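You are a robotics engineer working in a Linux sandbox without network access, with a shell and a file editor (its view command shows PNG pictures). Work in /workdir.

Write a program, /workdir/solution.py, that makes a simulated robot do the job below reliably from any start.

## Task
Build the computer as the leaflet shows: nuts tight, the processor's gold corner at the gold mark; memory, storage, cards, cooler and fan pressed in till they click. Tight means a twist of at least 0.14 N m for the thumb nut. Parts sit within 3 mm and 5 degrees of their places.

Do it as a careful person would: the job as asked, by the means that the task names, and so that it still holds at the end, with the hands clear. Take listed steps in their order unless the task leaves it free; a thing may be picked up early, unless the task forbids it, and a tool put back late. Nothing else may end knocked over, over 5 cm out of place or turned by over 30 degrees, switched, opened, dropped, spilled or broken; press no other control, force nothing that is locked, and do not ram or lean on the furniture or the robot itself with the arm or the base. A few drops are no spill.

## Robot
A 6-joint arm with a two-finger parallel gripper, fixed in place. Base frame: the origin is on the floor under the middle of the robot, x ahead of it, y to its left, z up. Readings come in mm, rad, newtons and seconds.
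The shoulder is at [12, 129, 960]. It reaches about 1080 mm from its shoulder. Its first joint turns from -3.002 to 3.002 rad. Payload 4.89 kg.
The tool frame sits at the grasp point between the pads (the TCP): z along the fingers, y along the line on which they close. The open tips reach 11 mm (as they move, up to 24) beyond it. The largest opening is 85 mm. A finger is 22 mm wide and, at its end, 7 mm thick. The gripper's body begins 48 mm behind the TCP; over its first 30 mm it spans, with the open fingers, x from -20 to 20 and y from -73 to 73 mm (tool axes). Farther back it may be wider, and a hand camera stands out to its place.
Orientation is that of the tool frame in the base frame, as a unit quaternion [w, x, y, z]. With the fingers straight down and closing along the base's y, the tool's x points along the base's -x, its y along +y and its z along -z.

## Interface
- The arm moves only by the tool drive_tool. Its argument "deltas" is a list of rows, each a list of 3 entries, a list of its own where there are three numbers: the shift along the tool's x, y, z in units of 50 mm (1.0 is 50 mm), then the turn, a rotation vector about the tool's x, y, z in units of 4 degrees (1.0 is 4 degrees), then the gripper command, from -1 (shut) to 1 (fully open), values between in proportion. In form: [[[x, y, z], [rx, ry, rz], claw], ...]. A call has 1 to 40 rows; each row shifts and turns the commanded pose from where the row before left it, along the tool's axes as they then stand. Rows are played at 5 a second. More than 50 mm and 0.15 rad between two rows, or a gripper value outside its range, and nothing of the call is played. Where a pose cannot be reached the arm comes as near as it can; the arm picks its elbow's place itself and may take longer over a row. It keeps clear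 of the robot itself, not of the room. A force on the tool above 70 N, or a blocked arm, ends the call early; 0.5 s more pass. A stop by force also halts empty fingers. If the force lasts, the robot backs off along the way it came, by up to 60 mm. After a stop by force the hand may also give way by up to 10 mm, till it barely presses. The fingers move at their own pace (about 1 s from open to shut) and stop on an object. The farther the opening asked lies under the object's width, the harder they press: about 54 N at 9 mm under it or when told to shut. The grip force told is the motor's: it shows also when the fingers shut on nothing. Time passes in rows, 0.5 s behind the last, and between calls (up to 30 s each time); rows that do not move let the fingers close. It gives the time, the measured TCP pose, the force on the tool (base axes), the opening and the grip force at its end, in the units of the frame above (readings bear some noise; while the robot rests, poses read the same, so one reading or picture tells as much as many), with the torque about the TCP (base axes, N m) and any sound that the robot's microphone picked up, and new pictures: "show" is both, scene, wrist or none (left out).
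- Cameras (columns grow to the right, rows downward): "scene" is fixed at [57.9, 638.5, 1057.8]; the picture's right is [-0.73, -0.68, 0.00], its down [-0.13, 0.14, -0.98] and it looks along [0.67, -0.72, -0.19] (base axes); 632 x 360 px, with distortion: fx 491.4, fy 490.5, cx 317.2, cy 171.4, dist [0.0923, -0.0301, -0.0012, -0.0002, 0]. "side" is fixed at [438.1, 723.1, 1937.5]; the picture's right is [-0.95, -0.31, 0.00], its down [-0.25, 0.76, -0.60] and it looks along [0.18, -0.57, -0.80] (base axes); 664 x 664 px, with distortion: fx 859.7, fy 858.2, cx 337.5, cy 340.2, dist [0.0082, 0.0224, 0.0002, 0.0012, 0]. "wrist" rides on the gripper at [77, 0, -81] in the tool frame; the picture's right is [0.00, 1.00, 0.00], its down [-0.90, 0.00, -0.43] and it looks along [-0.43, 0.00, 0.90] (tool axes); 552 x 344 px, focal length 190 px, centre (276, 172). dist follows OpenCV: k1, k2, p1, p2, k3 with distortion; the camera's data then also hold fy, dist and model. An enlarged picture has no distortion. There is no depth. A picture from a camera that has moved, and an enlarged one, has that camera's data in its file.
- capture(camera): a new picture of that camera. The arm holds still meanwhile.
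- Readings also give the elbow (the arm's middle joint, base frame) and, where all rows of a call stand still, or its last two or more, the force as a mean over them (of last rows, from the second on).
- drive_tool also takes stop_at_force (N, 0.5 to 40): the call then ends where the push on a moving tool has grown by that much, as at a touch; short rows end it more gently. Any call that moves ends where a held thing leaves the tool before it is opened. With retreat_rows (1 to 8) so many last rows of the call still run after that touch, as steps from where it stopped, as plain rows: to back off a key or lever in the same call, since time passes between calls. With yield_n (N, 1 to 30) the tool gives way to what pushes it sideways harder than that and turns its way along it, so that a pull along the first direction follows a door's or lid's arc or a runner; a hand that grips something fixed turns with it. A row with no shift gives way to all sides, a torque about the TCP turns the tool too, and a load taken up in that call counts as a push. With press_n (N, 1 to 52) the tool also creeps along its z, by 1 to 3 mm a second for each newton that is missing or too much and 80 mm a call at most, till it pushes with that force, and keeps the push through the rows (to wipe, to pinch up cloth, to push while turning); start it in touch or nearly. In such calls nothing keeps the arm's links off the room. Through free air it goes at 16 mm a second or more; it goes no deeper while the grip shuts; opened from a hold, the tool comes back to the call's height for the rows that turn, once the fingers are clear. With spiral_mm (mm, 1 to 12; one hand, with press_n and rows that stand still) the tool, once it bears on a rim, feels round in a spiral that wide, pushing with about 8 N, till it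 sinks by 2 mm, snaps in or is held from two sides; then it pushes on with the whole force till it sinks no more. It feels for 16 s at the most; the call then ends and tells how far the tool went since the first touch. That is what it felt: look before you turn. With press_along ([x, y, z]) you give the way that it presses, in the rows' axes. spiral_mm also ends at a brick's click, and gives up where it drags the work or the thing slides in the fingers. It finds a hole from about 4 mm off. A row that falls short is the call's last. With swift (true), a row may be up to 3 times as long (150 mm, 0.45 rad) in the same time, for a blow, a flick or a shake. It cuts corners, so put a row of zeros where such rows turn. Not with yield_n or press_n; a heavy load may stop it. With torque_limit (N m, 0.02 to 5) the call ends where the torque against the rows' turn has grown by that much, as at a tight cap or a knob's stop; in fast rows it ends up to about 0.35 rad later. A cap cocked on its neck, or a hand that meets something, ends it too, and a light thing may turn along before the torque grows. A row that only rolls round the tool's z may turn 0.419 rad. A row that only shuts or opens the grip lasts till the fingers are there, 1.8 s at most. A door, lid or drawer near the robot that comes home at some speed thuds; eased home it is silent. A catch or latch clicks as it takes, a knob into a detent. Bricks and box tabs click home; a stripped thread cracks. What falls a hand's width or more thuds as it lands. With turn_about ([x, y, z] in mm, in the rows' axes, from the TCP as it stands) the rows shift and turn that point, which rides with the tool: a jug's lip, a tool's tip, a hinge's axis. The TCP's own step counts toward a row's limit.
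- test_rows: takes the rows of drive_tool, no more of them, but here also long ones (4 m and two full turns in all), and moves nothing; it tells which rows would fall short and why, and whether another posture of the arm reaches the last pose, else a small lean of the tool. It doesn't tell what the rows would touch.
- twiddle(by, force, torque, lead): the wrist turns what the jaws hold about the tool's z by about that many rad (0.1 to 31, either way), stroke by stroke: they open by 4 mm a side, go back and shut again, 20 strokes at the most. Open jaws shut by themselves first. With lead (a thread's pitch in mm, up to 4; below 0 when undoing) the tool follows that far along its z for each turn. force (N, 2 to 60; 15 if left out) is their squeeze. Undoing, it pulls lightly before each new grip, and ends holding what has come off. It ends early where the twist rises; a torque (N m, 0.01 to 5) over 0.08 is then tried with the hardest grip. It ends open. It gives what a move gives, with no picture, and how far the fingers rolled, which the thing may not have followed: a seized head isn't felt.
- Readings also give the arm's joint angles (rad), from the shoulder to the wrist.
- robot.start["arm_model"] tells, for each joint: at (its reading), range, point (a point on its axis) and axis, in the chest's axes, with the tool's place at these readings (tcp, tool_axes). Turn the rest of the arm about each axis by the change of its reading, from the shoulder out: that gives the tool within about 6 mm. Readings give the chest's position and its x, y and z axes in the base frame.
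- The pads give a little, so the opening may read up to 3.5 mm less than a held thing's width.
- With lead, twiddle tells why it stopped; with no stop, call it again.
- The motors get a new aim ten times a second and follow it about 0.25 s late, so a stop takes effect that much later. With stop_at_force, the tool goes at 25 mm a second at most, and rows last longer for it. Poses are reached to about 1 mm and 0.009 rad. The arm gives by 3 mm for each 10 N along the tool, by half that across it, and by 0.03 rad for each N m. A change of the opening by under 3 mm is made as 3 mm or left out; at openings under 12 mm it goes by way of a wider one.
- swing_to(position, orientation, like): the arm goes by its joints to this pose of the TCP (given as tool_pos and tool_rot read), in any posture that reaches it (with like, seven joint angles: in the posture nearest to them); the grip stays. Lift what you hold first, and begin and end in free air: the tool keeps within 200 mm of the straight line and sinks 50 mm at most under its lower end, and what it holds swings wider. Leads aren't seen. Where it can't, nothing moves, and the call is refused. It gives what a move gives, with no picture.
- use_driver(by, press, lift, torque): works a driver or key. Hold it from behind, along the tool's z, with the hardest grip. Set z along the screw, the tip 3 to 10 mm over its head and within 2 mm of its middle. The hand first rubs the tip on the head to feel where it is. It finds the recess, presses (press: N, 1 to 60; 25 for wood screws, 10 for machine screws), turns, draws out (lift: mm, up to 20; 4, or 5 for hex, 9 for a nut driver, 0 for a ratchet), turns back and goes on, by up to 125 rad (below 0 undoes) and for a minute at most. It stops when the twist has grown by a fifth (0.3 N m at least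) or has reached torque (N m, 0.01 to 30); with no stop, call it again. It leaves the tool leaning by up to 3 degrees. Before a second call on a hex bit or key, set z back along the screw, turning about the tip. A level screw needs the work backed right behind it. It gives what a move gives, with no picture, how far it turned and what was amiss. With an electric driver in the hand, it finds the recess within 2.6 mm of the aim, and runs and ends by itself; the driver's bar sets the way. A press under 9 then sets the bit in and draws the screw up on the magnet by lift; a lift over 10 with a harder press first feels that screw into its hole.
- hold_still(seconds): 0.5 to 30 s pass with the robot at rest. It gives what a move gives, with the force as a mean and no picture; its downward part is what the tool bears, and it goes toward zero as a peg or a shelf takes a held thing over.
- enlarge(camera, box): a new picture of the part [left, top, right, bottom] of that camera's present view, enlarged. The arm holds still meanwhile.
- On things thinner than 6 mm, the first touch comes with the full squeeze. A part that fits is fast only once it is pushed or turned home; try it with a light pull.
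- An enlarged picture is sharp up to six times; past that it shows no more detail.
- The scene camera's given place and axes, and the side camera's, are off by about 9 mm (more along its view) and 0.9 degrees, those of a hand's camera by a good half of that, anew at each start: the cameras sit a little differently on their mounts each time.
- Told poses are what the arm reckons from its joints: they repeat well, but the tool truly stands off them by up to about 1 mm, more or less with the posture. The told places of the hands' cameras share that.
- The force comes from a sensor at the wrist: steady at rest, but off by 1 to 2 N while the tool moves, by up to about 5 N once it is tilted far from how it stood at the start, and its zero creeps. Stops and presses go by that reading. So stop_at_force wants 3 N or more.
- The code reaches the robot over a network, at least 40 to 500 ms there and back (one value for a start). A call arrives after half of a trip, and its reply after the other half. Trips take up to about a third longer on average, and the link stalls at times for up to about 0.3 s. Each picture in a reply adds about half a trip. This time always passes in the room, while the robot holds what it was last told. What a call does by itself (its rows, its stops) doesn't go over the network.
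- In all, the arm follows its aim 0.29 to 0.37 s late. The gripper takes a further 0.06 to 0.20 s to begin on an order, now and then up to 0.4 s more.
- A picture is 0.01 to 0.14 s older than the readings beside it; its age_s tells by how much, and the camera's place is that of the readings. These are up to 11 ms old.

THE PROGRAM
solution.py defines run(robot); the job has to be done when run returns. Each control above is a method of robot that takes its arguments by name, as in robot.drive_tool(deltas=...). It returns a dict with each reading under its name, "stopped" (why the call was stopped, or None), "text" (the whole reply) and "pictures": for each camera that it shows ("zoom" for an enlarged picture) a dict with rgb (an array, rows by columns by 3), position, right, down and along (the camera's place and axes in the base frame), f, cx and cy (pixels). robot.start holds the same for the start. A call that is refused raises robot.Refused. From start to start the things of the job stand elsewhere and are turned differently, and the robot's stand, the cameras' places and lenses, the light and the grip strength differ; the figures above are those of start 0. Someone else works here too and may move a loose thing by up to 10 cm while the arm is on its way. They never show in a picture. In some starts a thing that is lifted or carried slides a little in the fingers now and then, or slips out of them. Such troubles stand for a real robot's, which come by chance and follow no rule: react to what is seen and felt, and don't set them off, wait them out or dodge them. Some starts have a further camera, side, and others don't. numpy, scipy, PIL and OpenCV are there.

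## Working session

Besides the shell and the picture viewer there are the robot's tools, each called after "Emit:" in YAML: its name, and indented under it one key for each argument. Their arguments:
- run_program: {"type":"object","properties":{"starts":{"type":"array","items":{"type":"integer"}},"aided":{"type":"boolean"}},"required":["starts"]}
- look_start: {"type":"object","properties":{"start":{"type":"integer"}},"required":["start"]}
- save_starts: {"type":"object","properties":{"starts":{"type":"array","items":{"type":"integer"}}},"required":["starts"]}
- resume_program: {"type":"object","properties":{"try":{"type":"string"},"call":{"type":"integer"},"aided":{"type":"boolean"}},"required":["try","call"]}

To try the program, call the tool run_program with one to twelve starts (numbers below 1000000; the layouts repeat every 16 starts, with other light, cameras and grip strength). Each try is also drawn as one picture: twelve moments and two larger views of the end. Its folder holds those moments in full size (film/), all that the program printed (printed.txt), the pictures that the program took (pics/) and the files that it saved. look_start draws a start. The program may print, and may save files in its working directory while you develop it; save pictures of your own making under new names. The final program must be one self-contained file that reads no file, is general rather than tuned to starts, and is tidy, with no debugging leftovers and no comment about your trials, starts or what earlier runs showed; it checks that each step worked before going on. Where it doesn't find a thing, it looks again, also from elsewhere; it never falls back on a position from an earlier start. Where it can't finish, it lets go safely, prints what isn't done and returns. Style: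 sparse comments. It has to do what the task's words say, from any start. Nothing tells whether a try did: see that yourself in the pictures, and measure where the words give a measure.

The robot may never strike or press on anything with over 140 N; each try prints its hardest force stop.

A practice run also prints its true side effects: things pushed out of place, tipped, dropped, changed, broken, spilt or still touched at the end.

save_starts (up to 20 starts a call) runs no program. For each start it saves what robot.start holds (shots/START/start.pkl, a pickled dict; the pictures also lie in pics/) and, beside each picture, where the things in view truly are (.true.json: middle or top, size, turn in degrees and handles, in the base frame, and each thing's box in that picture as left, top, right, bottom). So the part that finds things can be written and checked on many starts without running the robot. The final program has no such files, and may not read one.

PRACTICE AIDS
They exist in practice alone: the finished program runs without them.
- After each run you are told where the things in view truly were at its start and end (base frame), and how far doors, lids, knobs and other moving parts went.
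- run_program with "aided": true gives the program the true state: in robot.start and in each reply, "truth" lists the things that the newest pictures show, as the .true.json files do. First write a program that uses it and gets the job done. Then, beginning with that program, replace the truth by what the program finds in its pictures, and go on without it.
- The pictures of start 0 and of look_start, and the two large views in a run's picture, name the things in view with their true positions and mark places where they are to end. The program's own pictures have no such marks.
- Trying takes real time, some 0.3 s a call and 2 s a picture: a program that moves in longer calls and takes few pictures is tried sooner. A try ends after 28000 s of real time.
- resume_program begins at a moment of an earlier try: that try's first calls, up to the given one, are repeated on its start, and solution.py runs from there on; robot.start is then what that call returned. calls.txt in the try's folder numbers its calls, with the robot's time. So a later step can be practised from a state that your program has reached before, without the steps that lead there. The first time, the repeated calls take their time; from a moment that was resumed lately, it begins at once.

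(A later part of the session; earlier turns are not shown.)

```bash
cd /workdir; cat src/g_hands.py | head -330
```

```text
# ---------------------------------------------------------------- moving and looking

EMPTY_WAYS = ((125, 0), (165, 0), (165, 70), (220, 40), (220, 140), (300, 220))
LADEN_WAYS = ((25, 0), (45, 0), (65, 0), (90, 0)) + EMPTY_WAYS


class Scout:
    """Moves the hand about the bench and keeps track of what stands where."""

    def __init__(self, robot):
        self.arm, self.bench = Arm(robot), Bench()
        self.held, self.grasp, self.hold, self.scene_known = None, None, None, False

    def load(self, T):
        return np.zeros((0, 6, 3)) if self.held is None else self.held.shape.boxes(T @ self.hold)

    def body(self, T):
        return np.r_[robot_boxes(T, self.arm.opening if self.held is None else self.grasp.width), self.load(T)]

    def cruise(self, A, B):
        """The way across. A held part keeps to a straight line, and with it over the desk."""
        if self.held is None:
            return sweep(A, B, 44)

        def place(T):
            return np.r_[apply(T @ self.hold, self.held.shape.middle)[:2], lowest(self.body(T))]

        path, a, b = sweep(A, B, 24), place(A), place(B)
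        return polyline(A, *[lifted(shift(*(a + (b - a) * k / len(path) - place(T))) @ T) for k, T in enumerate(path, 1)])

    def sagged(self, path, start, goal, obstacles):
        """The way across, lowered wherever there is room under it, so that a held part is carried low."""
        drops, rows = np.zeros(len(path)), np.arange(len(path))
        for k, T in enumerate(path):
            while followable([raised(T, -drops[k] - 6)]) and clearance(self.body(raised(T, -drops[k] - 6)), obstacles) > 22:
                drops[k] += 6
        drops[[0, -1]] = np.clip([path[0][2, 3] - start[2, 3], path[-1][2, 3] - goal[2, 3]], 0, drops[[0, -1]])
        return [raised(T, -np.min(drops + 14 * np.maximum(np.abs(rows - k) - 1, 0))) for k, T in enumerate(path)]

    def route(self, start, goal):
        """Up, across above what is in the way, and down to the goal; None if no such way is free."""
        obstacles, desk = self.bench.obstacles(self.held), self.bench.desk
        if gap(start, goal)[0] < 45 and gap(start, goal)[1] < 0.1 and goal[2, 3] > start[2, 3]:
            return between(start, goal)
        ways, step, dwell = (EMPTY_WAYS, 44, 1) if self.held is None else (LADEN_WAYS, 24, 2)
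        first, last = (clearance(self.body(T), obstacles) for T in (start, goal))
        best, most, least = None, -np.inf, min(first, last, 4) - 2
        chosen = None, None, -99  # dev
        for height, pull in ways:
            try:
                tops = [lifted(T, max(0, desk + height - lowest(self.body(T)))) for T in (start, goal)]
                ends = [lifted(T, 0, pull) for T in tops]
                across = [ends[0]] + self.cruise(*ends)
            except Failed:
                continue
            if not followable(across):
                continue
            if self.held is None:
                worst = min(lowest(self.body(T)) for T in across) - desk - 105
            else:
                worst = min(clearance(self.load(T), obstacles) for T in across) - 14
            if worst - height / 100 <= most:
                continue
            if self.held is not None and not pull and worst > 0:
                across = self.sagged(across, start, goal, obstacles)
                tops = across[0], across[-1]
            path = polyline(start, tops[0], across[0], step=step) + across[:1] * dwell + across[1:]
            path += across[-1:] * dwell + polyline(across[-1], tops[1], goal, step=step)
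            if followable(path):
                rooms = np.array([clearance(self.body(T), obstacles) for T in path])
                wanted = [min(20, first + gap(T, start)[0] / 12, last + gap(T, goal)[0] / 12) - 3 for T in path]
                worst = min(worst, *(rooms - wanted))
                if worst - height / 100 > most and (worst > -7 or rooms.min() > least):
                    best, most = path, worst - height / 100
                    chosen = height, pull, round(worst, 1), *(['lows', [int(lowest(self.load(T)) - desk) for T in path[::2]]] if self.held else [])  # dev
                if worst >= 0:
                    break
        say('route', *chosen)  # dev
        return best

    def sidestep(self, T):
        """The pose near T from which the way up is clearest."""
        obstacles = self.bench.obstacles(self.held)

        def room(aside):
            path = polyline(T, aside, lifted(aside, 160), step=12)
            return min(clearance(self.body(P), obstacles, 10) for P in path) - gap(T, aside)[0] / 20

        steps = [shift(r * np.cos(a), r * np.sin(a)) @ T for r in (25, 60) for a in np.arange(8) * np.pi / 4]
        return max([T] + [aside for aside in steps if followable([T, aside])], key=room)

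    def travel(self, goal):
        start = self.arm.aim
        path = self.route(start, goal)
        if path is None:
            first, last = self.sidestep(start), self.sidestep(goal)
            path = self.route(first, last)
            if path is None:
                raise Failed('found no free way')
            path = polyline(start, first, step=24) + path + polyline(last, goal, step=24)
        self.arm.glide(path)

    def vantage(self, T):
        """The pose, moved toward the middle of the bench as far as the arm needs to stand free."""
        obstacles, inward = self.bench.obstacles(), apply(self.bench.tray.T, (50, -120, 330)) - T[:3, 3]
        for share in np.linspace(0, 1, 11):
            free = lifted(shift(*inward * share) @ T)
            if clearance(self.body(free), obstacles) > 15:
                break
        return free

    def find_tray(self, way):
        """Looks for the tray in that direction; returns a wide view of the bench if it is there."""
        bench, arm = self.bench, self.arm
        bench.tray.T, bench.scenery, arm.wrist.mount[:] = None, [], np.eye(4)
        self.travel(turn(Z, way) @ shift(480, 0, 1150) @ hand(0, 25 * DEG))
        overview = arm.look()
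        fit = bench.find(bench.tray, [arm.look(2, (u, 135)) for u in (150, 276, 402)])
        if fit is None or fit.quality() < 0.55:
            return None
        bench.tray.T = fit.T
        return overview

    def round_tray(self):
        """Views of the tray from several sides, which give the camera's true place on the hand."""
        middle, views = apply(self.bench.tray.T, (50, -10, 0)), []
        for spin, lean in ((140, 20), (70, 20), (0, 0), (-90, 20)):
            rotation = turn(Z, bearing(middle)) @ turn(Y, -lean * DEG) @ hand(spin * DEG)
            self.travel(lifted(shift(*middle) @ rotation @ shift(z=-190)))
            views.append(self.arm.look(1.3, (276, 172)))
        return views

    def scan(self):
        """Pictures of the whole desk."""
        tray, views = self.bench.tray.T, []
        stations = [lifted(shift(*apply(tray, (x, -150, 320))) @ hand(yaw_of(tray) + 90 * DEG, 3 * DEG))
                    for x in (-350, -100, 150, 400)]
        if gap(self.arm.aim, stations[-1])[0] < gap(self.arm.aim, stations[0])[0]:
            stations.reverse()
        for station in stations:
            self.travel(station)
            views += [self.arm.look(2.1, (276, v)) for v in (82, 180)]
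        return views

    def place_scene_camera(self):
        """Finds the fixed camera's true place from its view of the work."""
        bench, scene, work = self.bench, self.arm.scene, self.bench.work
        view = self.arm.watch(work.shape.corners(work.T), 50)
        scene.balance([view])
        self.scene_known |= register(view, work.shape, work.T, work.middle, 35, bench.others(work))
        scene.mount = view.mount

    def measure_tray(self, overview):
        """Fits the tray and the camera's mount to views from all round; returns those of the desk if they agree."""
        bench, arm = self.bench, self.arm
        bench.find_leaflet([overview])
        close, views = self.round_tray(), self.scan()
        arm.wrist.balance(views)
        fit = Fit(bench.tray.shape, bench.tray.T, close + views, (20, 20, 5, 0.002, 0.002, 0.05))
        calibrate(fit, arm.wrist.mount)
        say('tray', as_six(fit.T), 'support', fit.support, 'mount', as_six(arm.wrist.mount))  # dev
        if fit.support < 0.6:
            return None
        bench.tray.T = fit.T
        bench.find_leaflet([overview] + views)
        return views

    def survey(self):
        for way in np.radians((-10, -45, 25, -25, 5, -80, 60)):
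            overview = self.find_tray(way)
            views = overview and self.measure_tray(overview)
            if views:
                self.bench.find_rack(views)
                self.bench.find_loose(views)
                return self.place_scene_camera()
        raise Failed('found no tray')

    def look_at(self, part, T, margin=10.0):
        return self.arm.look_at(part.shape.corners(T), margin)

    def circle(self, point, radius, distance=190.0, spins=(100, 0, -100)):
        """Pictures of what lies within radius of the point, from several sides."""
        self.arm.opening, views = FULL_OPEN, []
        for spin in spins:
            rotation = hand(bearing(point) + spin * DEG)
            self.travel(self.vantage(shift(*point) @ rotation @ shift(25, 0, -distance)))
            views.append(self.arm.look_at(np.array([point]), radius))
        return views

    def confirm(self, part, views, span, rise=1.0):
        """Refits a part about where it is thought to be; False if it isn't there."""
        fits = self.bench.refits(part, views, span, rise)
        enough = min(100, 0.15 * len(part.shape.points))
        there = any(fit.quality() > 0.5 or (fit.support > 0.7 and fit.seen > enough) for fit in fits)
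        if there:
            self.bench.settle(part, fits[0].T, views)
        return there

    def follow(self, thing, riders, views):
        """Moves the riders along if the views show that the thing has been pushed."""
        others = self.bench.others(thing)
        still = Fit(thing.shape, thing.T, views, (1, 1, 1e-3, 1e-6, 1e-6, 0.004), others).refine()
        moved = Fit(thing.shape, thing.T, views, PLANAR, others).search((15, 15, 0, 0, 0, 0.06), 2).refine((1.5, 1, 0.5))
        best = moved if moved.evidence(still) > still.evidence(moved) + 0.2 else still
        distance = np.abs(thing.shape.corners(best.T) - thing.shape.corners(thing.T)).max()
        say('follow', thing.name, as_six(inv(thing.T) @ best.T), 'sup %.2f %.2f' % (still.support, moved.support), best.seen)  # dev
        if best.seen > 200 and best.support > 0.55 and distance > 1.5:
            change = best.T @ inv(thing.T)
            for rider in riders:
                rider.T = change @ rider.T

    def track(self):
        """A wide look at the work from where the hand is, in case it has been pushed."""
        work = self.bench.work
        if self.held is not None:
            self.held.T = self.arm.at @ self.hold
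        self.follow(work, self.bench.built(), [self.look_at(work, work.T)])

    def review(self, views):
        """Checks the things that these views show, and looks in them for the loose parts that are gone."""
        bench = self.bench
        self.follow(bench.work, bench.built(), views)
        if bench.rack.T is None:
            bench.find_rack(views)
        else:
            self.follow(bench.rack, [bench.rack] + [part for part in bench.loose() if part.racked], views)
        for part in bench.loose():
            if part.T is not None:
                shown = max(len(view.outline(part.shape, part.T, bench.others(part))[0]) for view in views)
                if shown > 0.3 * len(part.shape.points) and not self.confirm(part, views, 4, 1e-3):
                    part.forget()
        bench.find_loose(views)

    def look_around(self, point):
        self.review(self.circle(np.r_[point[:2], self.bench.desk], 170, 230, (0,)))

    def look_for(self, part, places=()):
        """Searches for a missing part, near where it was last and then all over the desk. It may be in one of the places."""
        bench = self.bench
        middle = None if part.last is None else np.r_[apply(part.last, part.shape.middle)[:2], bench.desk + 15]
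        if middle is not None:
            views = self.circle(middle, 80 + part.radius)
            log('fallen', self, part, views)  # dev
            fit = bench.locate(part, views, bench.seeds(part, views, middle, 90), places)
            if fit is not None and self.examine(part, fit.T, places):
                return self.review(views)
        views = self.scan()
        self.review(views)
        for seeds in (bench.clutter(part, views), bench.seeds(part, views, middle, 220)):
            fit = bench.locate(part, views, seeds, places) if part.T is None else None
            if fit is not None:
                self.examine(part, fit.T, places)

    def examine(self, part, T, places=()):
        """Takes a close look at how a part lies that is roughly at T; False if it isn't there."""
        middle = apply(T, part.shape.middle)
        views = self.circle(middle, part.radius + 15, 150)
        log('fallen', self, part, views)  # dev
        fit = self.bench.locate(part, views, [(middle, 6)], [T, *places])
        if fit is not None:
            self.bench.settle(part, fit.T, views)
            part.last = part.T
        return fit is not None


# ---------------------------------------------------------------- taking and putting down

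class Handler(Scout):
    """Takes, carries and puts down parts."""

    def come_near(self, stance):
        """Brings the open hand in line with the grip, as far back from it as there is room for."""
        self.arm.opening, obstacles = stance.opening, self.bench.obstacles()
        for back in (95, 70, 50, 40):
            ready = stance.tool() @ shift(z=-back)
            if followable([raised(ready, 10), ready]) and clearance(self.body(ready), obstacles) > 8:
                break
        self.travel(ready)

    def advance(self, tool):
        return self.arm.line(tool, step=5, rest=1, stop_at_force=5)

    def approach(self, part, stance):
        """Comes up to the grip with a look from afar and one from near by; False if the part has gone."""
        part.T = stance.T
        self.come_near(stance)
        for back, span in ((30, 5), (6 * stance.grip.feels, 2)):
            there = self.confirm(part, [self.look_at(part, part.T)], span) or part.vouched
            if not there or far_apart(stance.T, part.T):
                return False
            stance.T = part.T
            if not self.advance(stance.tool() @ shift(z=-back)):
                return False
        return not stance.grip.feels or self.touch_down(part, stance)

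    def touch_down(self, part, stance):
        """Rests the fingertips on what lies under the part, which tells its true height."""
        arm, tool = self.arm, stance.tool()
        sink = TIP_ROOM + 0.3 - tool[2, 2] * (tip_reach(stance.grip.width) - tip_reach(stance.opening))
        touched = not arm.line(raised(tool, 1), raised(tool, -sink - 3), step=2, rest=1, stop_at_force=3)
        early = arm.at[2, 3] - tool[2, 3] + sink
        say('touch_down', touched, round(early, 1))  # dev
        if touched and abs(early) < 2.5:
            part.T = stance.T = raised(part.T, early)
        return early < 2.5

    def close_on(self, part, stance):
        """Shuts the jaws on the part, lightly if they lean on it in the rack; False if they don't find it there."""
        arm, grip = self.arm, stance.grip
        arm.grip(grip.width - 1.5 if stance.short else 0)
        if not grip.least < arm.width < stance.width + 4:
            arm.grip(stance.opening)
            return False
        self.held, self.grasp = part, grip
        self.hold = grip.between_pads(inv(arm.at) @ stance.tool() @ shift(z=stance.short) @ inv(grip.T))
        arm.settled, arm.least_width = 0, max(0.7, 0.6 * grip.least - 0.6, arm.opening + 0.3 * bool(arm.opening))
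        return True

    def draw_out(self, part, stance, idle):
        """Lifts the held part from its slot in the rack, giving way to the side wherever it binds there."""
        arm, T = self.arm, stance.T
        foot, top, yielded = apply(T, (0, 0, 4)), arm.at[2, 3] + RACK_SLOTS[part.name][4] + 3, 0
        for _ in range(24):
            couple = arm.moment(foot, idle) @ T[:3, 0]
            say('DRAW couple %.2f' % couple, (arm.force - idle[0]) @ T[:3, :3], arm.moment(foot, idle) @ T[:3, :3], 'rise %.1f' % (arm.at[2, 3] - top), 'w %.1f/%.1f' % (arm.width, stance.width))  # dev
            yielded = yielded + 1 if abs(couple) > 0.17 and yielded < 5 else 0
            if yielded:
                aside = np.clip(-2000 * GIVE * couple / (stance.grip.point[2] - 4), -2.5, 2.5)
                arm.line(shift(*aside * T[:3, 1]) @ arm.aim, rest=1)
                continue
```

```bash
cd /workdir; cat src/g_hands.py | tail -n +331
```

```text
            rise = max(3, top - arm.at[2, 3])
            arm.line(raised(arm.aim, rise), step=1.5 if stance.lean else 4, rest=2, stop_at_force=12)
            load = arm.force - idle[0]
            if arm.at[2, 3] > top - 2 and np.linalg.norm(load) < 8:
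                if arm.opening:
                    self.clench()
                say('DRAWN w %.1f' % arm.width)  # dev
                if arm.width < stance.grip.width + 2:
                    return
            if load[2] < -35 or arm.at[2, 3] > top + 15:
                break
        arm.line(raised(arm.aim, stance.tool()[2, 3] - arm.aim[2, 3]), step=2, rest=1, stop_at_force=30)
        self.let_go(stance.opening - stance.grip.width)
        part.T = T
        part.misses[stance.grip] += 1
        raise Failed('it is stuck in the rack')

    def clench(self):
        self.arm.least_width = max(0.7, 0.6 * self.grasp.least - 0.6)
        self.arm.grip(0)

    def lift(self):
        arm, obstacles = self.arm, self.bench.obstacles(self.held)
        heights = [h for h in (20, 30, 45) if clearance(self.load(raised(arm.at, h)), obstacles) > 2]
        if not arm.line(lifted(arm.aim, min(heights, default=20)), step=10, rest=2):
            raise Failed('it could not be lifted')

    def take(self, part, stance):
        """Grips the part and lifts it free; False if it wasn't as expected."""
        arm, before = self.arm, stance.T
        near, idle = self.approach(part, stance), (arm.force, arm.torque)
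        if not (near and self.close_on(part, stance)):
            felt = near or bool(arm.stopped)
            part.misses[stance.grip] += felt
            part.T = part.T if far_apart(before, part.T) else before
            self.retreat()
            self.look_around(part.middle)
            part.vouched = not felt and part.T is not None and not far_apart(before, part.T)
            return False
        if part.racked:
            self.draw_out(part, stance, idle)
        part.racked = part.vouched = False
        self.lift()
        return True

    def retreat(self):
        self.arm.move(lifted(self.arm.aim @ shift(z=-40)))

    def let_go(self, gape):
        arm = self.arm
        self.held.T = arm.at @ self.hold
        self.held, arm.settled, arm.least_width = None, 0, 0
        arm.grip(self.grasp.width + gape)

    def note_loss(self):
        part, self.held, self.arm.least_width = self.held, None, 0
        part.T = self.arm.at @ self.hold
        part.forget()

    def far_slide(self, views, others):
        """The best fit of the held part anywhere between the pads."""
        part, pads = self.held, self.hold @ self.grasp.T @ self.grasp.pads
        span, grain, rough = np.clip(part.radius, 42, 78) / 3, np.clip(part.radius / 15, 2, 4), []
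        for x, z, angle in itertools.product((-2, 0, 2), (-2, 0, 2), (-0.8, -0.4, 0, 0.4, 0.8)):
            T = pads @ shift(x * span, 0, z * span) @ turn(Y, angle) @ inv(pads) @ self.hold
            fit = Fit(part.shape, T, views, (15, 0.5, 15, 0.005, 0.3, 0.005), others, inv(T) @ pads)
            rough.append(fit.search((span, 0, span, 0, 0.2, 0), grain))
        return max((fit.search((4, 0, 4, 0, 0.08, 0), 1.3).refine((1.5, 1, 0.5, 0.3))
                    for fit in sorted(rough, key=lambda fit: -fit.score)[:8]), key=Fit.quality)

    def refit_held(self, views, doubt=False):
        """Measures how the part sits in the jaws: as before, unless it has clearly slid or there is doubt."""
        part, grip, frame = self.held, self.grasp, self.grasp.T @ self.grasp.pads
        others = [(shape, inv(views[0].tool) @ T) for shape, T in self.bench.others(part)]
        views = [view.from_tool() for view in views]
        fit = best = Fit(part.shape, self.hold, views, (0.5, 0.5, 0.4, 0.005, 0.008, 0.005), others, frame).refine()
        for spans, grain in (((9, 0, 10, 0, 0.2, 0), 1.3), ((20, 0, 20, 0, 0.6, 0), 2.5)):
            slid = Fit(part.shape, self.hold, views, (5, 0.5, 5, 0.005, 0.1, 0.005), others, frame)
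            slid.T = fit.T
            slid.search(spans, grain).search((3, 0, 3, 0, 0.06, 0), 1).refine((1.5, 1, 0.5, 0.3))
            if slid.evidence(best) > best.evidence(slid) + 0.25 or slid.quality() > max(0.6, best.quality() + 0.15):
                best = slid
            if best.support > 0.55:
                break
        else:
            slid = self.far_slide(views, others)
            best = slid if slid.quality() > max(0.5, best.quality() + 0.15) else best
        hold = grip.between_pads(best.T)
        change = np.abs(as_six(inv(self.hold @ frame) @ hold @ frame)[::2])
        clear = np.max(change / (2, 4 if grip.feels else 2, 0.025)) > (0.4 if doubt else 1)
        say('held', part.name, *[(as_six(inv(inv(self.grasp.T) @ frame) @ f.T @ frame) * (1, 1, 1, 1e3, 1e3, 1e3)).round(1) for f in (fit, slid)], 'sup %.2f %.2f gain %.2f q %.2f %.2f' % (fit.support, slid.support, slid.evidence(fit) - fit.evidence(slid), fit.quality(), slid.quality()), [len(h) for h in fit.hits], 'SLID' * int(clear))  # dev
        log('held', self, views)  # dev
        if clear:
            self.hold = hold
        part.T = self.arm.at @ self.hold
        log('truth', self)  # dev
        if np.max(change / (22, 22, 0.65)) > 1:
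            pads = inv(hold) @ grip.pads
            self.grasp = Grip(pads[:3, 3], pose(rotation=pads[:3, :3]), grip.width, grip.gape, 0, seats=False)
            raise Failed('it has slid far in the fingers')

    def bringing(self, goal, rise=0.0):
        """The tool's pose that holds the part that far above the goal, as straight as the arm's reach allows."""
        for share in np.linspace(0, 1, 5):
            tool = goal @ inv(pose(self.hold[:3, 3], blend(self.hold, inv(self.grasp.T), share)[:3, :3]))
            if followable([raised(tool, rise + 3), tool]):
                break
        return raised(tool, rise)

    def lower(self, goal):
        """Brings the held part down at the goal till it touches; returns the pose in which it stands there."""
        arm, part = self.arm, self.held
        self.travel(lifted(self.bringing(goal, 22)))
        self.refit_held([self.look_at(part, arm.at @ self.hold)])
        self.advance(lifted(self.bringing(goal, 18)))
        arm.line(self.bringing(goal, -12), step=4, rest=1, stop_at_force=4)
        T = arm.at @ self.hold
        return flat(*T[:2, 3], goal[2, 3], yaw_of(T @ inv(goal))) @ pose(rotation=goal[:3, :3])

    def set_down(self, goal):
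        part, T = self.held, self.lower(goal)
        self.let_go(self.grasp.gape)
        part.T = T
        self.retreat()

    def spot(self, rests, then=None, propped=False):
        """The nearest pose, in one of these rests, that the arm reaches with the held part, and then with that grip.
        If propped, the fingers may meet the desk before the part does."""
        part = self.held
        part.T, obstacles = self.arm.at @ self.hold, self.bench.obstacles(part)
        for _, _, stop in self.bench.stops(part, rests=rests):
            for T in sorted((stop @ S for S in part.alike), key=lambda T: gap(part.T, T)[1]):
                short = self.bench.desk + 1 - lowest(hand_boxes(T @ self.grasp.T, self.grasp.width + 8))
                T = raised(T, propped * np.clip(short, 0, 50))
                if all(strain(T @ g.T, g.width, g.opening, 20, obstacles) < np.inf for g in (self.grasp, then) if g):
                    return T
        return None

    def slide_grip(self, grip):
        """Stands a held card on the desk and slides the loosened jaws along it to that grip."""
        part, goal = self.held, self.spot([UPRIGHT], grip)
        if goal is None:
            raise Failed('found no place to stand it')
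        stance = Stance(grip, self.lower(goal))
        say('SLIDE_GRIP', grip.label, as_six(inv(self.arm.at) @ stance.tool()))  # dev
        self.let_go(4)
        self.arm.line(stance.tool(), step=8, angle=0.1, rest=1, stop_at_force=5)
        if not self.close_on(part, stance):
            part.forget()
            raise Failed('it fell over')
        self.lift()

    def lay_out(self):
        """Lets the held part down on the open desk as it hangs, to lie there as it will; a card askew, to lie flat."""
        arm, part = self.arm, self.held
        hanging = pose(rotation=(arm.at @ self.hold)[:3, :3])
        if part.name in RACK_SLOTS and self.grasp.faces and abs(hanging[2, 1]) < 0.4:
            hanging = turn(unit(cross(hanging[:3, 1], Z)), np.copysign(0.45, hanging[2, 1]) - hanging[2, 1]) @ hanging
        goal = self.spot([hanging], propped=True)
        if goal is not None:
            self.travel(lifted(self.bringing(goal, 30)))
        arm.line(raised(arm.aim, self.bench.desk - 5 - lowest(self.body(arm.aim))), step=5, rest=1, stop_at_force=4)
        self.let_go(self.grasp.gape)
        part.forget()
        self.retreat()

    def put_away(self):
        """Puts the held part down on the desk: so that it stays as it is put if its grip allows that."""
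        part = self.held
        for rests in (part.rests + part.stands, [UPRIGHT]):
            goal = self.spot(rests)
            if goal is not None:
                return self.set_down(goal)
        self.lay_out()

    def neighbours(self, part):
        """The loose things around a part that could be moved: the nearest first, and those in the rack last."""
        near = [(np.linalg.norm(other.middle - part.middle), other) for other in self.bench.loose()
                if other is not part and other.T is not None and other.kind in GRIPS]
        return [other for apart, other in sorted(near, key=lambda pair: (pair[1].racked, pair[0])) if apart < 190]

    def move_aside(self, part, point):
        """Puts a part down farther from the point; False if there is no way to."""
        obstacles, leg = self.bench.obstacles(part), (np.inf, None, None)
        here = Place(part, part.T, obstacles)
        for extra, _, T in self.bench.stops(part, point):
            if extra < leg[0]:
                leg = min(leg, best_leg(here, Place(part, T, obstacles, onward=extra), leg[0], here), key=lambda leg: leg[0])
        say('ASIDE', part.name, leg[0])  # dev
        if leg[1] is not None and self.take(part, leg[1]):
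            self.set_down(leg[2].T)
        return leg[1] is not None

    def clear_way(self, part, goal, cost):
        """Moves a neighbour on the desk aside if that makes the part much easier to take; False if there is none."""
        bench = self.bench

        def ease(obstacles):
            here = Place(part, part.T, obstacles)
            return sum(np.exp(-grip.cost - here.stance(grip).cost) for grip in usable(part))

        before = ease(goal.obstacles)
        for other in self.neighbours(part):
            obstacles = bench.obstacles(part, other)
            if not other.racked and ease(obstacles) > 1.2 * before:
                if plan(part, goal, obstacles, lambda: bench.stops(part))[0] < cost - STOP_COST:
                    if self.move_aside(other, part.middle):
                        return True
        return False

    def shove(self, part, first, last, T):
        """Pushes a part along with the shut fingertips, and looks how it lies then."""
        arm, before = self.arm, part.T
        arm.opening = 0
        self.travel(first @ shift(z=-40))
        if self.advance(first):
            arm.line(last, step=5, rest=1, stop_at_force=9)
            part.T = blend(before, T, min(1, gap(first, arm.at)[0] / gap(first, last)[0]))
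            arm.line(blend(arm.aim, first, min(1, 3 / gap(first, arm.aim)[0])))
        self.retreat()
        part.forget()
        self.examine(part, part.last)

    def dislodge(self, part):
        """One step toward getting a fallen part onto the open desk: takes it as it lies, pushes it to where it can be
        taken, or moves a neighbour aside."""
        bench, grips, near = self.bench, scoops(part), self.neighbours(part)
        ground = min(bench.tray, bench.rack, key=lambda thing: np.linalg.norm(thing.middle - part.middle))
        ways = [side * way for way in ground.T[:3, :2].T for side in (1, -1)]
        for count in range(len(near) + 1):
            obstacles = bench.obstacles(part, *near[:count])
            stance = best_scoop(grips, part.T, obstacles)
            push = None if stance else best_push(part, grips, ways, obstacles)
            say('DISLODGE', count, stance and (stance.grip.label, round(stance.width, 1), round(stance.cost, 1)), push and as_six(inv(ground.T) @ push[2] @ inv(part.T) @ ground.T)[:3])  # dev
            if count and (stance or push):
                if self.move_aside(near[count - 1], part.middle):
                    return
            elif push:
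                return self.shove(part, *push)
            elif stance:
                stance.grip.least = 1
                return self.take(part, stance) and self.lay_out()
        raise Failed('found no way to grip it')

    def fetch(self, part, T, rise, choices):
        """Takes the part, by way of stops if need be; returns which of its like poses at T to aim for."""
        bench = self.bench
        for _ in range(8):
            for missing in bench.loose():
                if missing.T is None:
                    self.look_for(missing, [T] * (missing is part))
            if part.T is None:
                raise Failed('it was not found')
            stray = next(iter(bench.strays(part)), None)
            if stray is not None:
                if not self.move_aside(stray, T[:3, 3]):
                    self.dislodge(stray)
                continue
            goal = Place(part, T, bench.obstacles(part), rise, choices)
            if all(goal.stance(grip).cost == np.inf for grip in choices):
                raise Failed('there is no room at its seat')
            cost, start, end, direct = plan(part, goal, goal.obstacles, lambda: bench.stops(part))
            if cost > GOOD_ENOUGH + STOP_COST and self.clear_way(part, goal, cost):
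                continue
            if start is None or (part.last is not None and not part.racked and part.misses[start.grip] > 1):
                self.dislodge(part)
            elif self.take(part, start):
                checkpoint(self, 'taken ' + part.name)  # dev
                if direct:
                    if start.short > 4 or end.grip is not start.grip:
                        self.slide_grip(end.grip)
                    return end.T
                self.set_down(end.T)
        raise Failed('it could not be gripped')
```

```bash
cd /workdir; cat src/h_job.py
```

```text
# ---------------------------------------------------------------- the job

PRESSES = (20, 35, 52, 52)
TRIES = 6
OFFSETS = ((0, 0), (0, 0), (1.3, 0), (-1.3, 0), (0, 0), (0, 0), (0, 1), (0, -1), (2.6, 0), (-2.6, 0))
NUT_TORQUE, NUT_RUN, NUT_TRAVEL, TURNING_HEIGHT = 0.22, 39.0, 65.0, 5.5


class Thread:
    """A nut on its stud. Its axis is learnt from where the shut jaws find it."""

    def __init__(self, point, grip, first, last):
        self.point, self.grip, self.first, self.last = point + TURNING_HEIGHT * Z, grip, first, last
        self.weight, self.misses, self.twists, self.turned = 0.3 * np.eye(2), [1.0] * 3, [0.0] * 6, 0.0

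    def yaw(self, tool):
        return self.first + 0.25 - (self.first + 0.25 - yaw_of(tool @ inv(self.grip.T))) % (2 * np.pi)

    def tool(self, yaw):
        return flat(*self.point, yaw) @ self.grip.T

    def arc(self, tool, end):
        yaw, step = self.yaw(tool), 0.4 if self.grip.T[2, 2] < -0.999 else 0.13
        path = [self.tool(a) for a in np.linspace(yaw, end, 2 + int(abs(end - yaw) / step))]
        return path[1:] if gap(tool, path[0])[0] < 0.3 and step < 0.2 else between(tool, path[0]) + path[1:]

    def note(self, tool):
        across = unit(tool[:2, 1])
        miss = (apply(tool @ inv(self.grip.T), self.grip.point) - self.point)[:2] @ across
        self.weight = 0.7 * self.weight + 0.09 * np.eye(2) + np.outer(across, across)
        self.point[:2] += np.linalg.solve(self.weight, across * miss)
        self.misses.append(abs(miss))

    @property
    def tight(self):
        return np.mean(self.twists[-2:]) >= NUT_TORQUE or np.mean(self.twists[-6:]) >= 0.8 * NUT_TORQUE


class Builder(Handler):
    """Puts the parts in their seats. Due is the number of catches that should hold."""

    def __init__(self, robot):
        super().__init__(robot)
        self.seats, self.done, self.due = make_seats(), [], 0

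    def goal(self, seat):
        return self.bench.parts[seat.base].T @ seat.T

    def height(self, goal):
        """How far the held part is above its goal."""
        return (self.arm.at @ self.hold)[2, 3] - goal[2, 3]

    def sight(self, seat, part, goal, T):
        """Views of a part at T and of its seat at the goal, and the goal as they show it."""
        arm, base = self.arm, self.bench.parts[seat.base]
        others, frame = self.bench.others(base, part) + [(part.shape, T)], inv(base.T) @ shift(*goal[:3, 3])
        frame[:3, :3] = np.eye(3)
        points = np.r_[part.shape.corners(goal), part.shape.corners(T)]
        views = [arm.look_at(points, 22)]
        fit = Fit(base.shape, base.T, views[:1], (1, 1, 0.7, 0.002, 0.002, 0.004), others, frame)
        if base is not self.bench.tray:
            fit.search((1.5, 1.5, 0, 0, 0, 0), 0.75)
        fit.refine()
        say('base', base.name, (as_six(inv(base.T @ frame) @ fit.T @ frame) * (1, 1, 1, 1e3, 1e3, 1e3)).round(1), 'sup %.2f' % fit.support, fit.seen)  # dev
        if self.scene_known:
            far = arm.watch(points, 30)
            views += [far] * register(far, base.shape, fit.T, goal[:3, 3], 2, others)
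        return views, fit.T @ seat.T @ inv(self.goal(seat)) @ goal

    def line_up(self, seat, goal, offset, doubt):
        """Brings the held part just above its guides, but for the offset, and returns the goal as seen from there."""
        arm, part = self.arm, self.held
        aside, rise, seen = shift(*seat.aside * self.goal(seat)[:3, 0]), seat.depth + 16, goal
        self.travel(lifted(aside @ self.bringing(goal, rise)))
        for _ in range(3):
            before = aside @ self.bringing(seen, rise)
            views, seen = self.sight(seat, part, goal, arm.at @ self.hold)
            self.refit_held(views, doubt)
            distance, angle = gap(before, aside @ self.bringing(seen, rise))
            if distance < 2.5 and angle < 0.025:
                break
            arm.move(lifted(aside @ self.bringing(seen, rise)))
        if seat.aside:
            self.advance(aside @ self.bringing(seen, seat.depth + 6))
        if self.advance(self.bringing(seen @ shift(*offset), seat.depth + 5)):
            arm.move(arm.aim)
        return seen

    def sink(self, goal, force, idle):
        """Presses the held part down with that force till it clicks or goes no deeper."""
        arm = self.arm
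        for _ in range(6):
            before = self.height(goal)
            arm.press(force, idle)
            resting = before - self.height(goal) < 1.5 and arm.force[2] - idle[2] > 0.6 * force
            if resting or self.height(goal) < -3 or arm.caught > self.due:
                break

    def drive_in(self, seat, goal, idle):
        """Presses harder and harder: a part that clicks till it does, if the grip is over its middle; others till they
        are inside."""
        central = seat.clicks and np.hypot(*self.grasp.point[:2]) < 20
        for force in PRESSES if seat.clicks else PRESSES[:seat.tab]:
            inside = self.height(goal) < seat.inside
            on_mouth = seat.tab and self.height(goal) < seat.depth + 3
            if self.arm.caught > self.due or not (central if inside else on_mouth):
                break
            self.sink(goal, force, idle)

    def insert(self, seat, like):
        """Lowers the held part into its guides, feeling for them if it meets their rim, and presses it home.
        Like is its pose on its base."""
        arm, base = self.arm, self.bench.parts[seat.base]
        for attempt, offset in enumerate(OFFSETS if seat.tab else [(0, 0)] * 4):
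            if attempt:
                self.track()
            if attempt == 4 and self.grasp.faces:
                self.slide_grip(self.grasp)
            seen = self.line_up(seat, base.T @ like, offset, attempt > 0)
            idle = arm.force.copy()
            free = arm.line(self.bringing(seen @ shift(*offset), -4), step=4, rest=1, stop_at_force=5)
            say('TOUCH', seat.name, 'height %.1f' % self.height(seen), 'FREE' * free)  # dev
            if free and seat.clicks and arm.caught <= self.due and arm.force[2] < idle[2] + 3:
                arm.move(raised(arm.aim, seat.depth + 11), step=8)
                continue
            if seat.inside < self.height(seen) < seat.depth - 3 and not seat.tab:
                self.sink(seen, 14, idle)
            if self.height(seen) > seat.inside and (attempt % 2 or not seat.tab):
                arm.push(idle[2] + (9 if seat.depth > 13 and not seat.clicks else 11), 8, spiral_mm=3)
            self.drive_in(seat, seen, idle)
            arm.ease(idle)
            astray = np.linalg.norm((arm.at @ self.hold - seen)[:2, 3])
            say('RESULT', seat.name, 'astray %.1f' % astray, 'caught', arm.caught - self.due, 'height %.1f' % self.height(seen))  # dev
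            if arm.caught > self.due or (self.height(seen) < seat.inside and astray < 4.5):
                return seen
            arm.move(raised(arm.aim, seat.depth + 7 - self.height(seen)), step=8)
        raise Failed('it would not go in')

    def press_on(self, part):
        """Presses on the top of a part in its seat with the shut fingertips, till it clicks."""
        arm, caught = self.arm, self.arm.caught
        place = Place(part, raised(part.T, 2), self.bench.obstacles(part), 30, FINGER_PRESSES[part.kind])
        stance = min(map(place.stance, place.choices), key=lambda stance: stance.cost + stance.grip.cost)
        say('PRESS_ON', part.name, stance.grip.label, stance.cost)  # dev
        if stance.cost < np.inf:
            arm.opening = 0
            self.travel(raised(stance.tool(), 28))
            idle = arm.force.copy()
            touched = not self.advance(raised(stance.tool(), -7))
            for force in PRESSES:
                if touched and arm.caught <= caught:
                    arm.press(force, idle)
            arm.ease(idle)
            arm.move(raised(stance.tool(), 28))

    def reach_for(self, stance):
        """Brings the open jaws round a part that is in its seat."""
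        self.come_near(stance)
        if not self.advance(stance.tool()):
            raise Failed('something is in the way')

    def secure(self, wanted, latest=()):
        """Presses on the latest parts till that many catches hold, and on the earlier ones if one was heard to come
        loose. False if that doesn't help."""
        earlier = [self.bench.parts[seat.name] for seat in reversed(self.done) if seat.clicks]
        for part in [*latest, *earlier, *latest] if self.arm.loosened else latest:
            if self.arm.caught < wanted:
                self.press_on(part)
        self.arm.loosened &= self.arm.caught < self.due
        return self.arm.caught >= wanted

    def seating(self, part):
        """The grips to seat a part with. Off its middle, a memory stick would go in with one end only."""
        return [grip for grip in usable(part) if grip.seats and not (part.kind == 'memory stick' and grip.point[0])]

    def stroke(self, part, goal):
        """The grip that can turn the nut farthest about its stud, and the yaws where that turn begins and ends."""
        obstacles, best = self.bench.obstacles(part), (0.5, None, 0, 0)
        for grip in self.seating(part):
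            first, last_roll = None, 0
            for yaw in bearing(goal[:3, 3]) + np.arange(3.2, -3.3, -0.2):
                tool = raised(flat(*goal[:3, 3], yaw), TURNING_HEIGHT) @ grip.T
                if strain(tool, grip.width, grip.opening, 20, obstacles) > 4:
                    first = None
                    continue
                roll = posture(tool)[0][5]
                first, last_roll = yaw if first is None or abs(roll - last_roll) > 1 else first, roll
                if first - yaw > best[0]:
                    best = first - yaw, grip, first, yaw
            if best[0] > 2.5:
                break
        say('STROKE', round(best[0], 1), best[1] and best[1].label)  # dev
        if best[1] is None:
            raise Failed('there is no room to turn it')
        return best[1:]

    def run_down(self, thread, idle):
        """One long stroke with a light grip; True if the nut begins to resist."""
        arm = self.arm
        guard = {} if thread.grip.T[2, 2] < -0.999 else {'stop_at_force': 8}
        for _ in range(6):
            yaw = thread.yaw(arm.aim)
            end = max(thread.last, yaw - (1.6 if max(thread.misses[-3:]) > 0.5 else 7))
            whole = arm.play(thread.arc(arm.aim, end), torque_limit=0.25, **guard)
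            thread.note(arm.at)
            thread.turned += yaw - thread.yaw(arm.at)
            twist = arm.moment(thread.point, idle)[2]
            say('twist %.2f turned %.1f miss %.1f' % (twist, thread.turned, thread.misses[-1]))  # dev
            if (whole and end == thread.last) or (not whole and twist > 0.09):
                break
        return twist > 0.09 or thread.turned > NUT_RUN

    def snug_up(self, thread, idle):
        """Short turns with the hardest grip; False if the nut turns out to be still free."""
        arm = self.arm
        for k, yaw in enumerate(np.arange(thread.first - 0.12, max(thread.last, thread.first - 2), -0.12)):
            arm.play([thread.tool(yaw)])
            thread.turned += 0.12
            thread.twists.append(arm.moment(thread.point, idle)[2])
            say('snug %.2f' % thread.twists[-1])  # dev
            if thread.tight or (k > 0 and max(thread.twists[-2:]) < 0.08):
                break
        return max(thread.twists[-2:]) >= 0.08

    def tighten(self, part, thread):
        """Screws the nut down, stroke by stroke, till it is tight."""
        arm, grip, snug, doubts = self.arm, thread.grip, False, 2
        if np.linalg.norm(apply(arm.at, grip.pads[:3, 3]) - thread.point) > 25:
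            self.reach_for(Stance(grip, flat(*thread.point, thread.first)))
        for stroke in range(100):
            arm.opening = grip.opening
            arm.glide([arm.aim] + thread.arc(arm.aim, thread.first))
            idle = arm.force, arm.torque
            arm.grip(0 if snug else grip.width - 3)
            if arm.width < grip.width - 2.5:
                part.fixed = False
                part.forget()
                raise Failed('it is not on its stud')
            thread.note(arm.at)
            thread.point[2] -= 1.0 * (stroke == 0)
            snug = self.snug_up(thread, idle) if snug else self.run_down(thread, idle)
            thread.point[2] += 1.0 * (stroke == 0)
            if thread.tight and thread.turned < 0.75 * NUT_RUN and doubts:
                thread.point[2] += 1.5
                thread.twists, snug, doubts = [0.0] * 6, False, doubts - 1
            if thread.tight or thread.turned > NUT_TRAVEL:
                break
        say('NUT turned %.1f' % thread.turned, np.round(thread.twists[-4:], 2), (thread.point - part.T[:3, 3]).round(1))  # dev
        arm.grip(grip.opening)
        if not thread.tight:
            raise Failed('it would not get tight')

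    def inspect(self, seat, part):
        """Looks at the part in its seat. If it is seen to lie otherwise, it counts as loose again."""
        goal = part.T
        views, seen = self.sight(seat, part, goal, goal)
        level = inv(pose(rotation=seen[:3, :3]))
        fit = Fit(part.shape, seen, views, (1, 1, 3, 0.03, 0.03, 0.02), self.bench.others(part), level)
        fit.search((1, 1, 5, 0, 0, 0), 1).refine()
        distance, angle = gap(seen, fit.T)
        say('INSPECT', part.name, (as_six(inv(seen @ level) @ fit.T @ level) * (1, 1, 1, 1e3, 1e3, 1e3)).round(1), 'sup %.2f q %.2f' % (fit.support, fit.quality()), [len(h) for h in fit.hits])  # dev
        if fit.support > 0.5 and distance < 2.2 and angle < 0.07:
            if part is self.bench.board:
                part.T = flat(*fit.T[:3, 3], yaw_of(fit.T))
        elif not seat.clicks and part.kind != 'nut':
            self.look_around(goal[:3, 3])
            goal = part.T
            if self.examine(part, goal):
                off = min(np.max(np.divide(gap(goal @ S, part.T), (3, 0.08 if part.fold else 0.3))) for S in part.alike)
                say('EXAMINED', part.name, round(off, 2))  # dev
                if off > 1:
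                    part.fixed = False
                    raise Failed('it is not in its seat')
                part.T = goal

    def choose(self, part, goal):
        """Makes the nearest of the like loose parts the one for this seat."""
        like = [other for other in self.bench.loose() if other.kind == part.kind and other.T is not None]
        if not part.fold and part in like:
            nearest = min(like, key=lambda other: gap(other.T, goal)[0])
            part.T, part.last, nearest.T, nearest.last = nearest.T, nearest.last, part.T, part.last

    def install(self, seat):
        part, base, goal = self.bench.parts[seat.name], self.bench.parts[seat.base], self.goal(seat)
        stroke = self.stroke(part, goal) if part.kind == 'nut' else None
        if not part.fixed:
            self.choose(part, goal)
            like = self.fetch(part, goal, seat.depth + 16, stroke[:1] if stroke else self.seating(part))
            like = seat.T @ inv(goal) @ (flat(*goal[:3, 3], stroke[1]) if stroke else like)
            seen = self.insert(seat, like)
            self.let_go(min(5, self.grasp.gape))
            found, part.T, part.fixed = part.T, base.T @ like, True
            if stroke:
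                part.T = pose(np.r_[found[:2, 3], seen[2, 3]])
        if stroke:
            self.tighten(part, Thread(part.T[:3, 3], *stroke))
            part.T = self.goal(seat)
        self.retreat()
        self.track()
        if seat.clicks and not self.secure(self.due + 1, [part]):
            part.T = part.last = part.T @ turn(Y, np.pi * (part.kind == 'fan'))
            part.fixed = False
            raise Failed('it would not click')
        self.due = max(self.due, self.arm.caught)
        self.inspect(seat, part)
        if part is self.bench.board or not self.scene_known:
            self.place_scene_camera()

    def regroup(self, seat):
        """Gets the hand empty and free after a mishap, and looks at how things stand."""
        arm, part = self.arm, self.bench.parts[seat.name]
        if seat.clicks and arm.caught > self.due:
            if self.held is not None:
                self.let_go(5)
            part.T, part.fixed = self.goal(seat), True
        if self.held is not None:
            self.put_away()
        else:
            if arm.width > max(1, arm.opening + 1):
                arm.grip(arm.width + 5)
            arm.move(lifted(arm.aim @ shift(z=-30), 20))
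        if part.T is not None:
            self.look_around(self.goal(seat)[:3, 3])

    def complete(self, seat):
        """Does one step of the leaflet, and sets about it anew after a mishap."""
        for attempt in range(TRIES):
            try:
                if attempt:
                    self.regroup(seat)
                if seat not in self.done:
                    self.install(seat)
                    self.done.append(seat)
                if not self.secure(self.due):
                    raise Failed('a catch has come loose')
                checkpoint(self, 'done ' + seat.name)  # dev
                return
            except Exception as error:
                say('MISHAP', seat.name, repr(error), '' if isinstance(error, Failed) else __import__('traceback').format_exc())  # dev
                reason = error
                if isinstance(error, Lost):
                    self.note_loss()
                checkpoint(self, 'mishap ' + seat.name)  # dev
        raise Failed(f'{seat.name}: {reason}')

    def withdraw(self):
        """Puts down what is held and takes the hand clear of the work."""
        try:
            if self.held is not None:
                self.put_away()
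        except Failed:
            if self.held is not None:
                self.arm.least_width = 0
                self.arm.line(raised(self.arm.aim, -150), step=5, stop_at_force=4)
                self.let_go(6)
        self.arm.line(lifted(self.arm.aim @ shift(z=-30), 120))


def run(robot):
    builder = Builder(robot)
    try:
        builder.survey()
        for seat in builder.seats:
            builder.complete(seat)
    except Exception as error:
        print('Stopped:', error)
    left = [seat.name for seat in builder.seats if seat not in builder.done]
    print('Not done: ' + ', '.join(left) if left else 'All parts are in place.')
    try:
        builder.withdraw()
    except Exception as error:
        print('The hand could not be withdrawn:', error)
```

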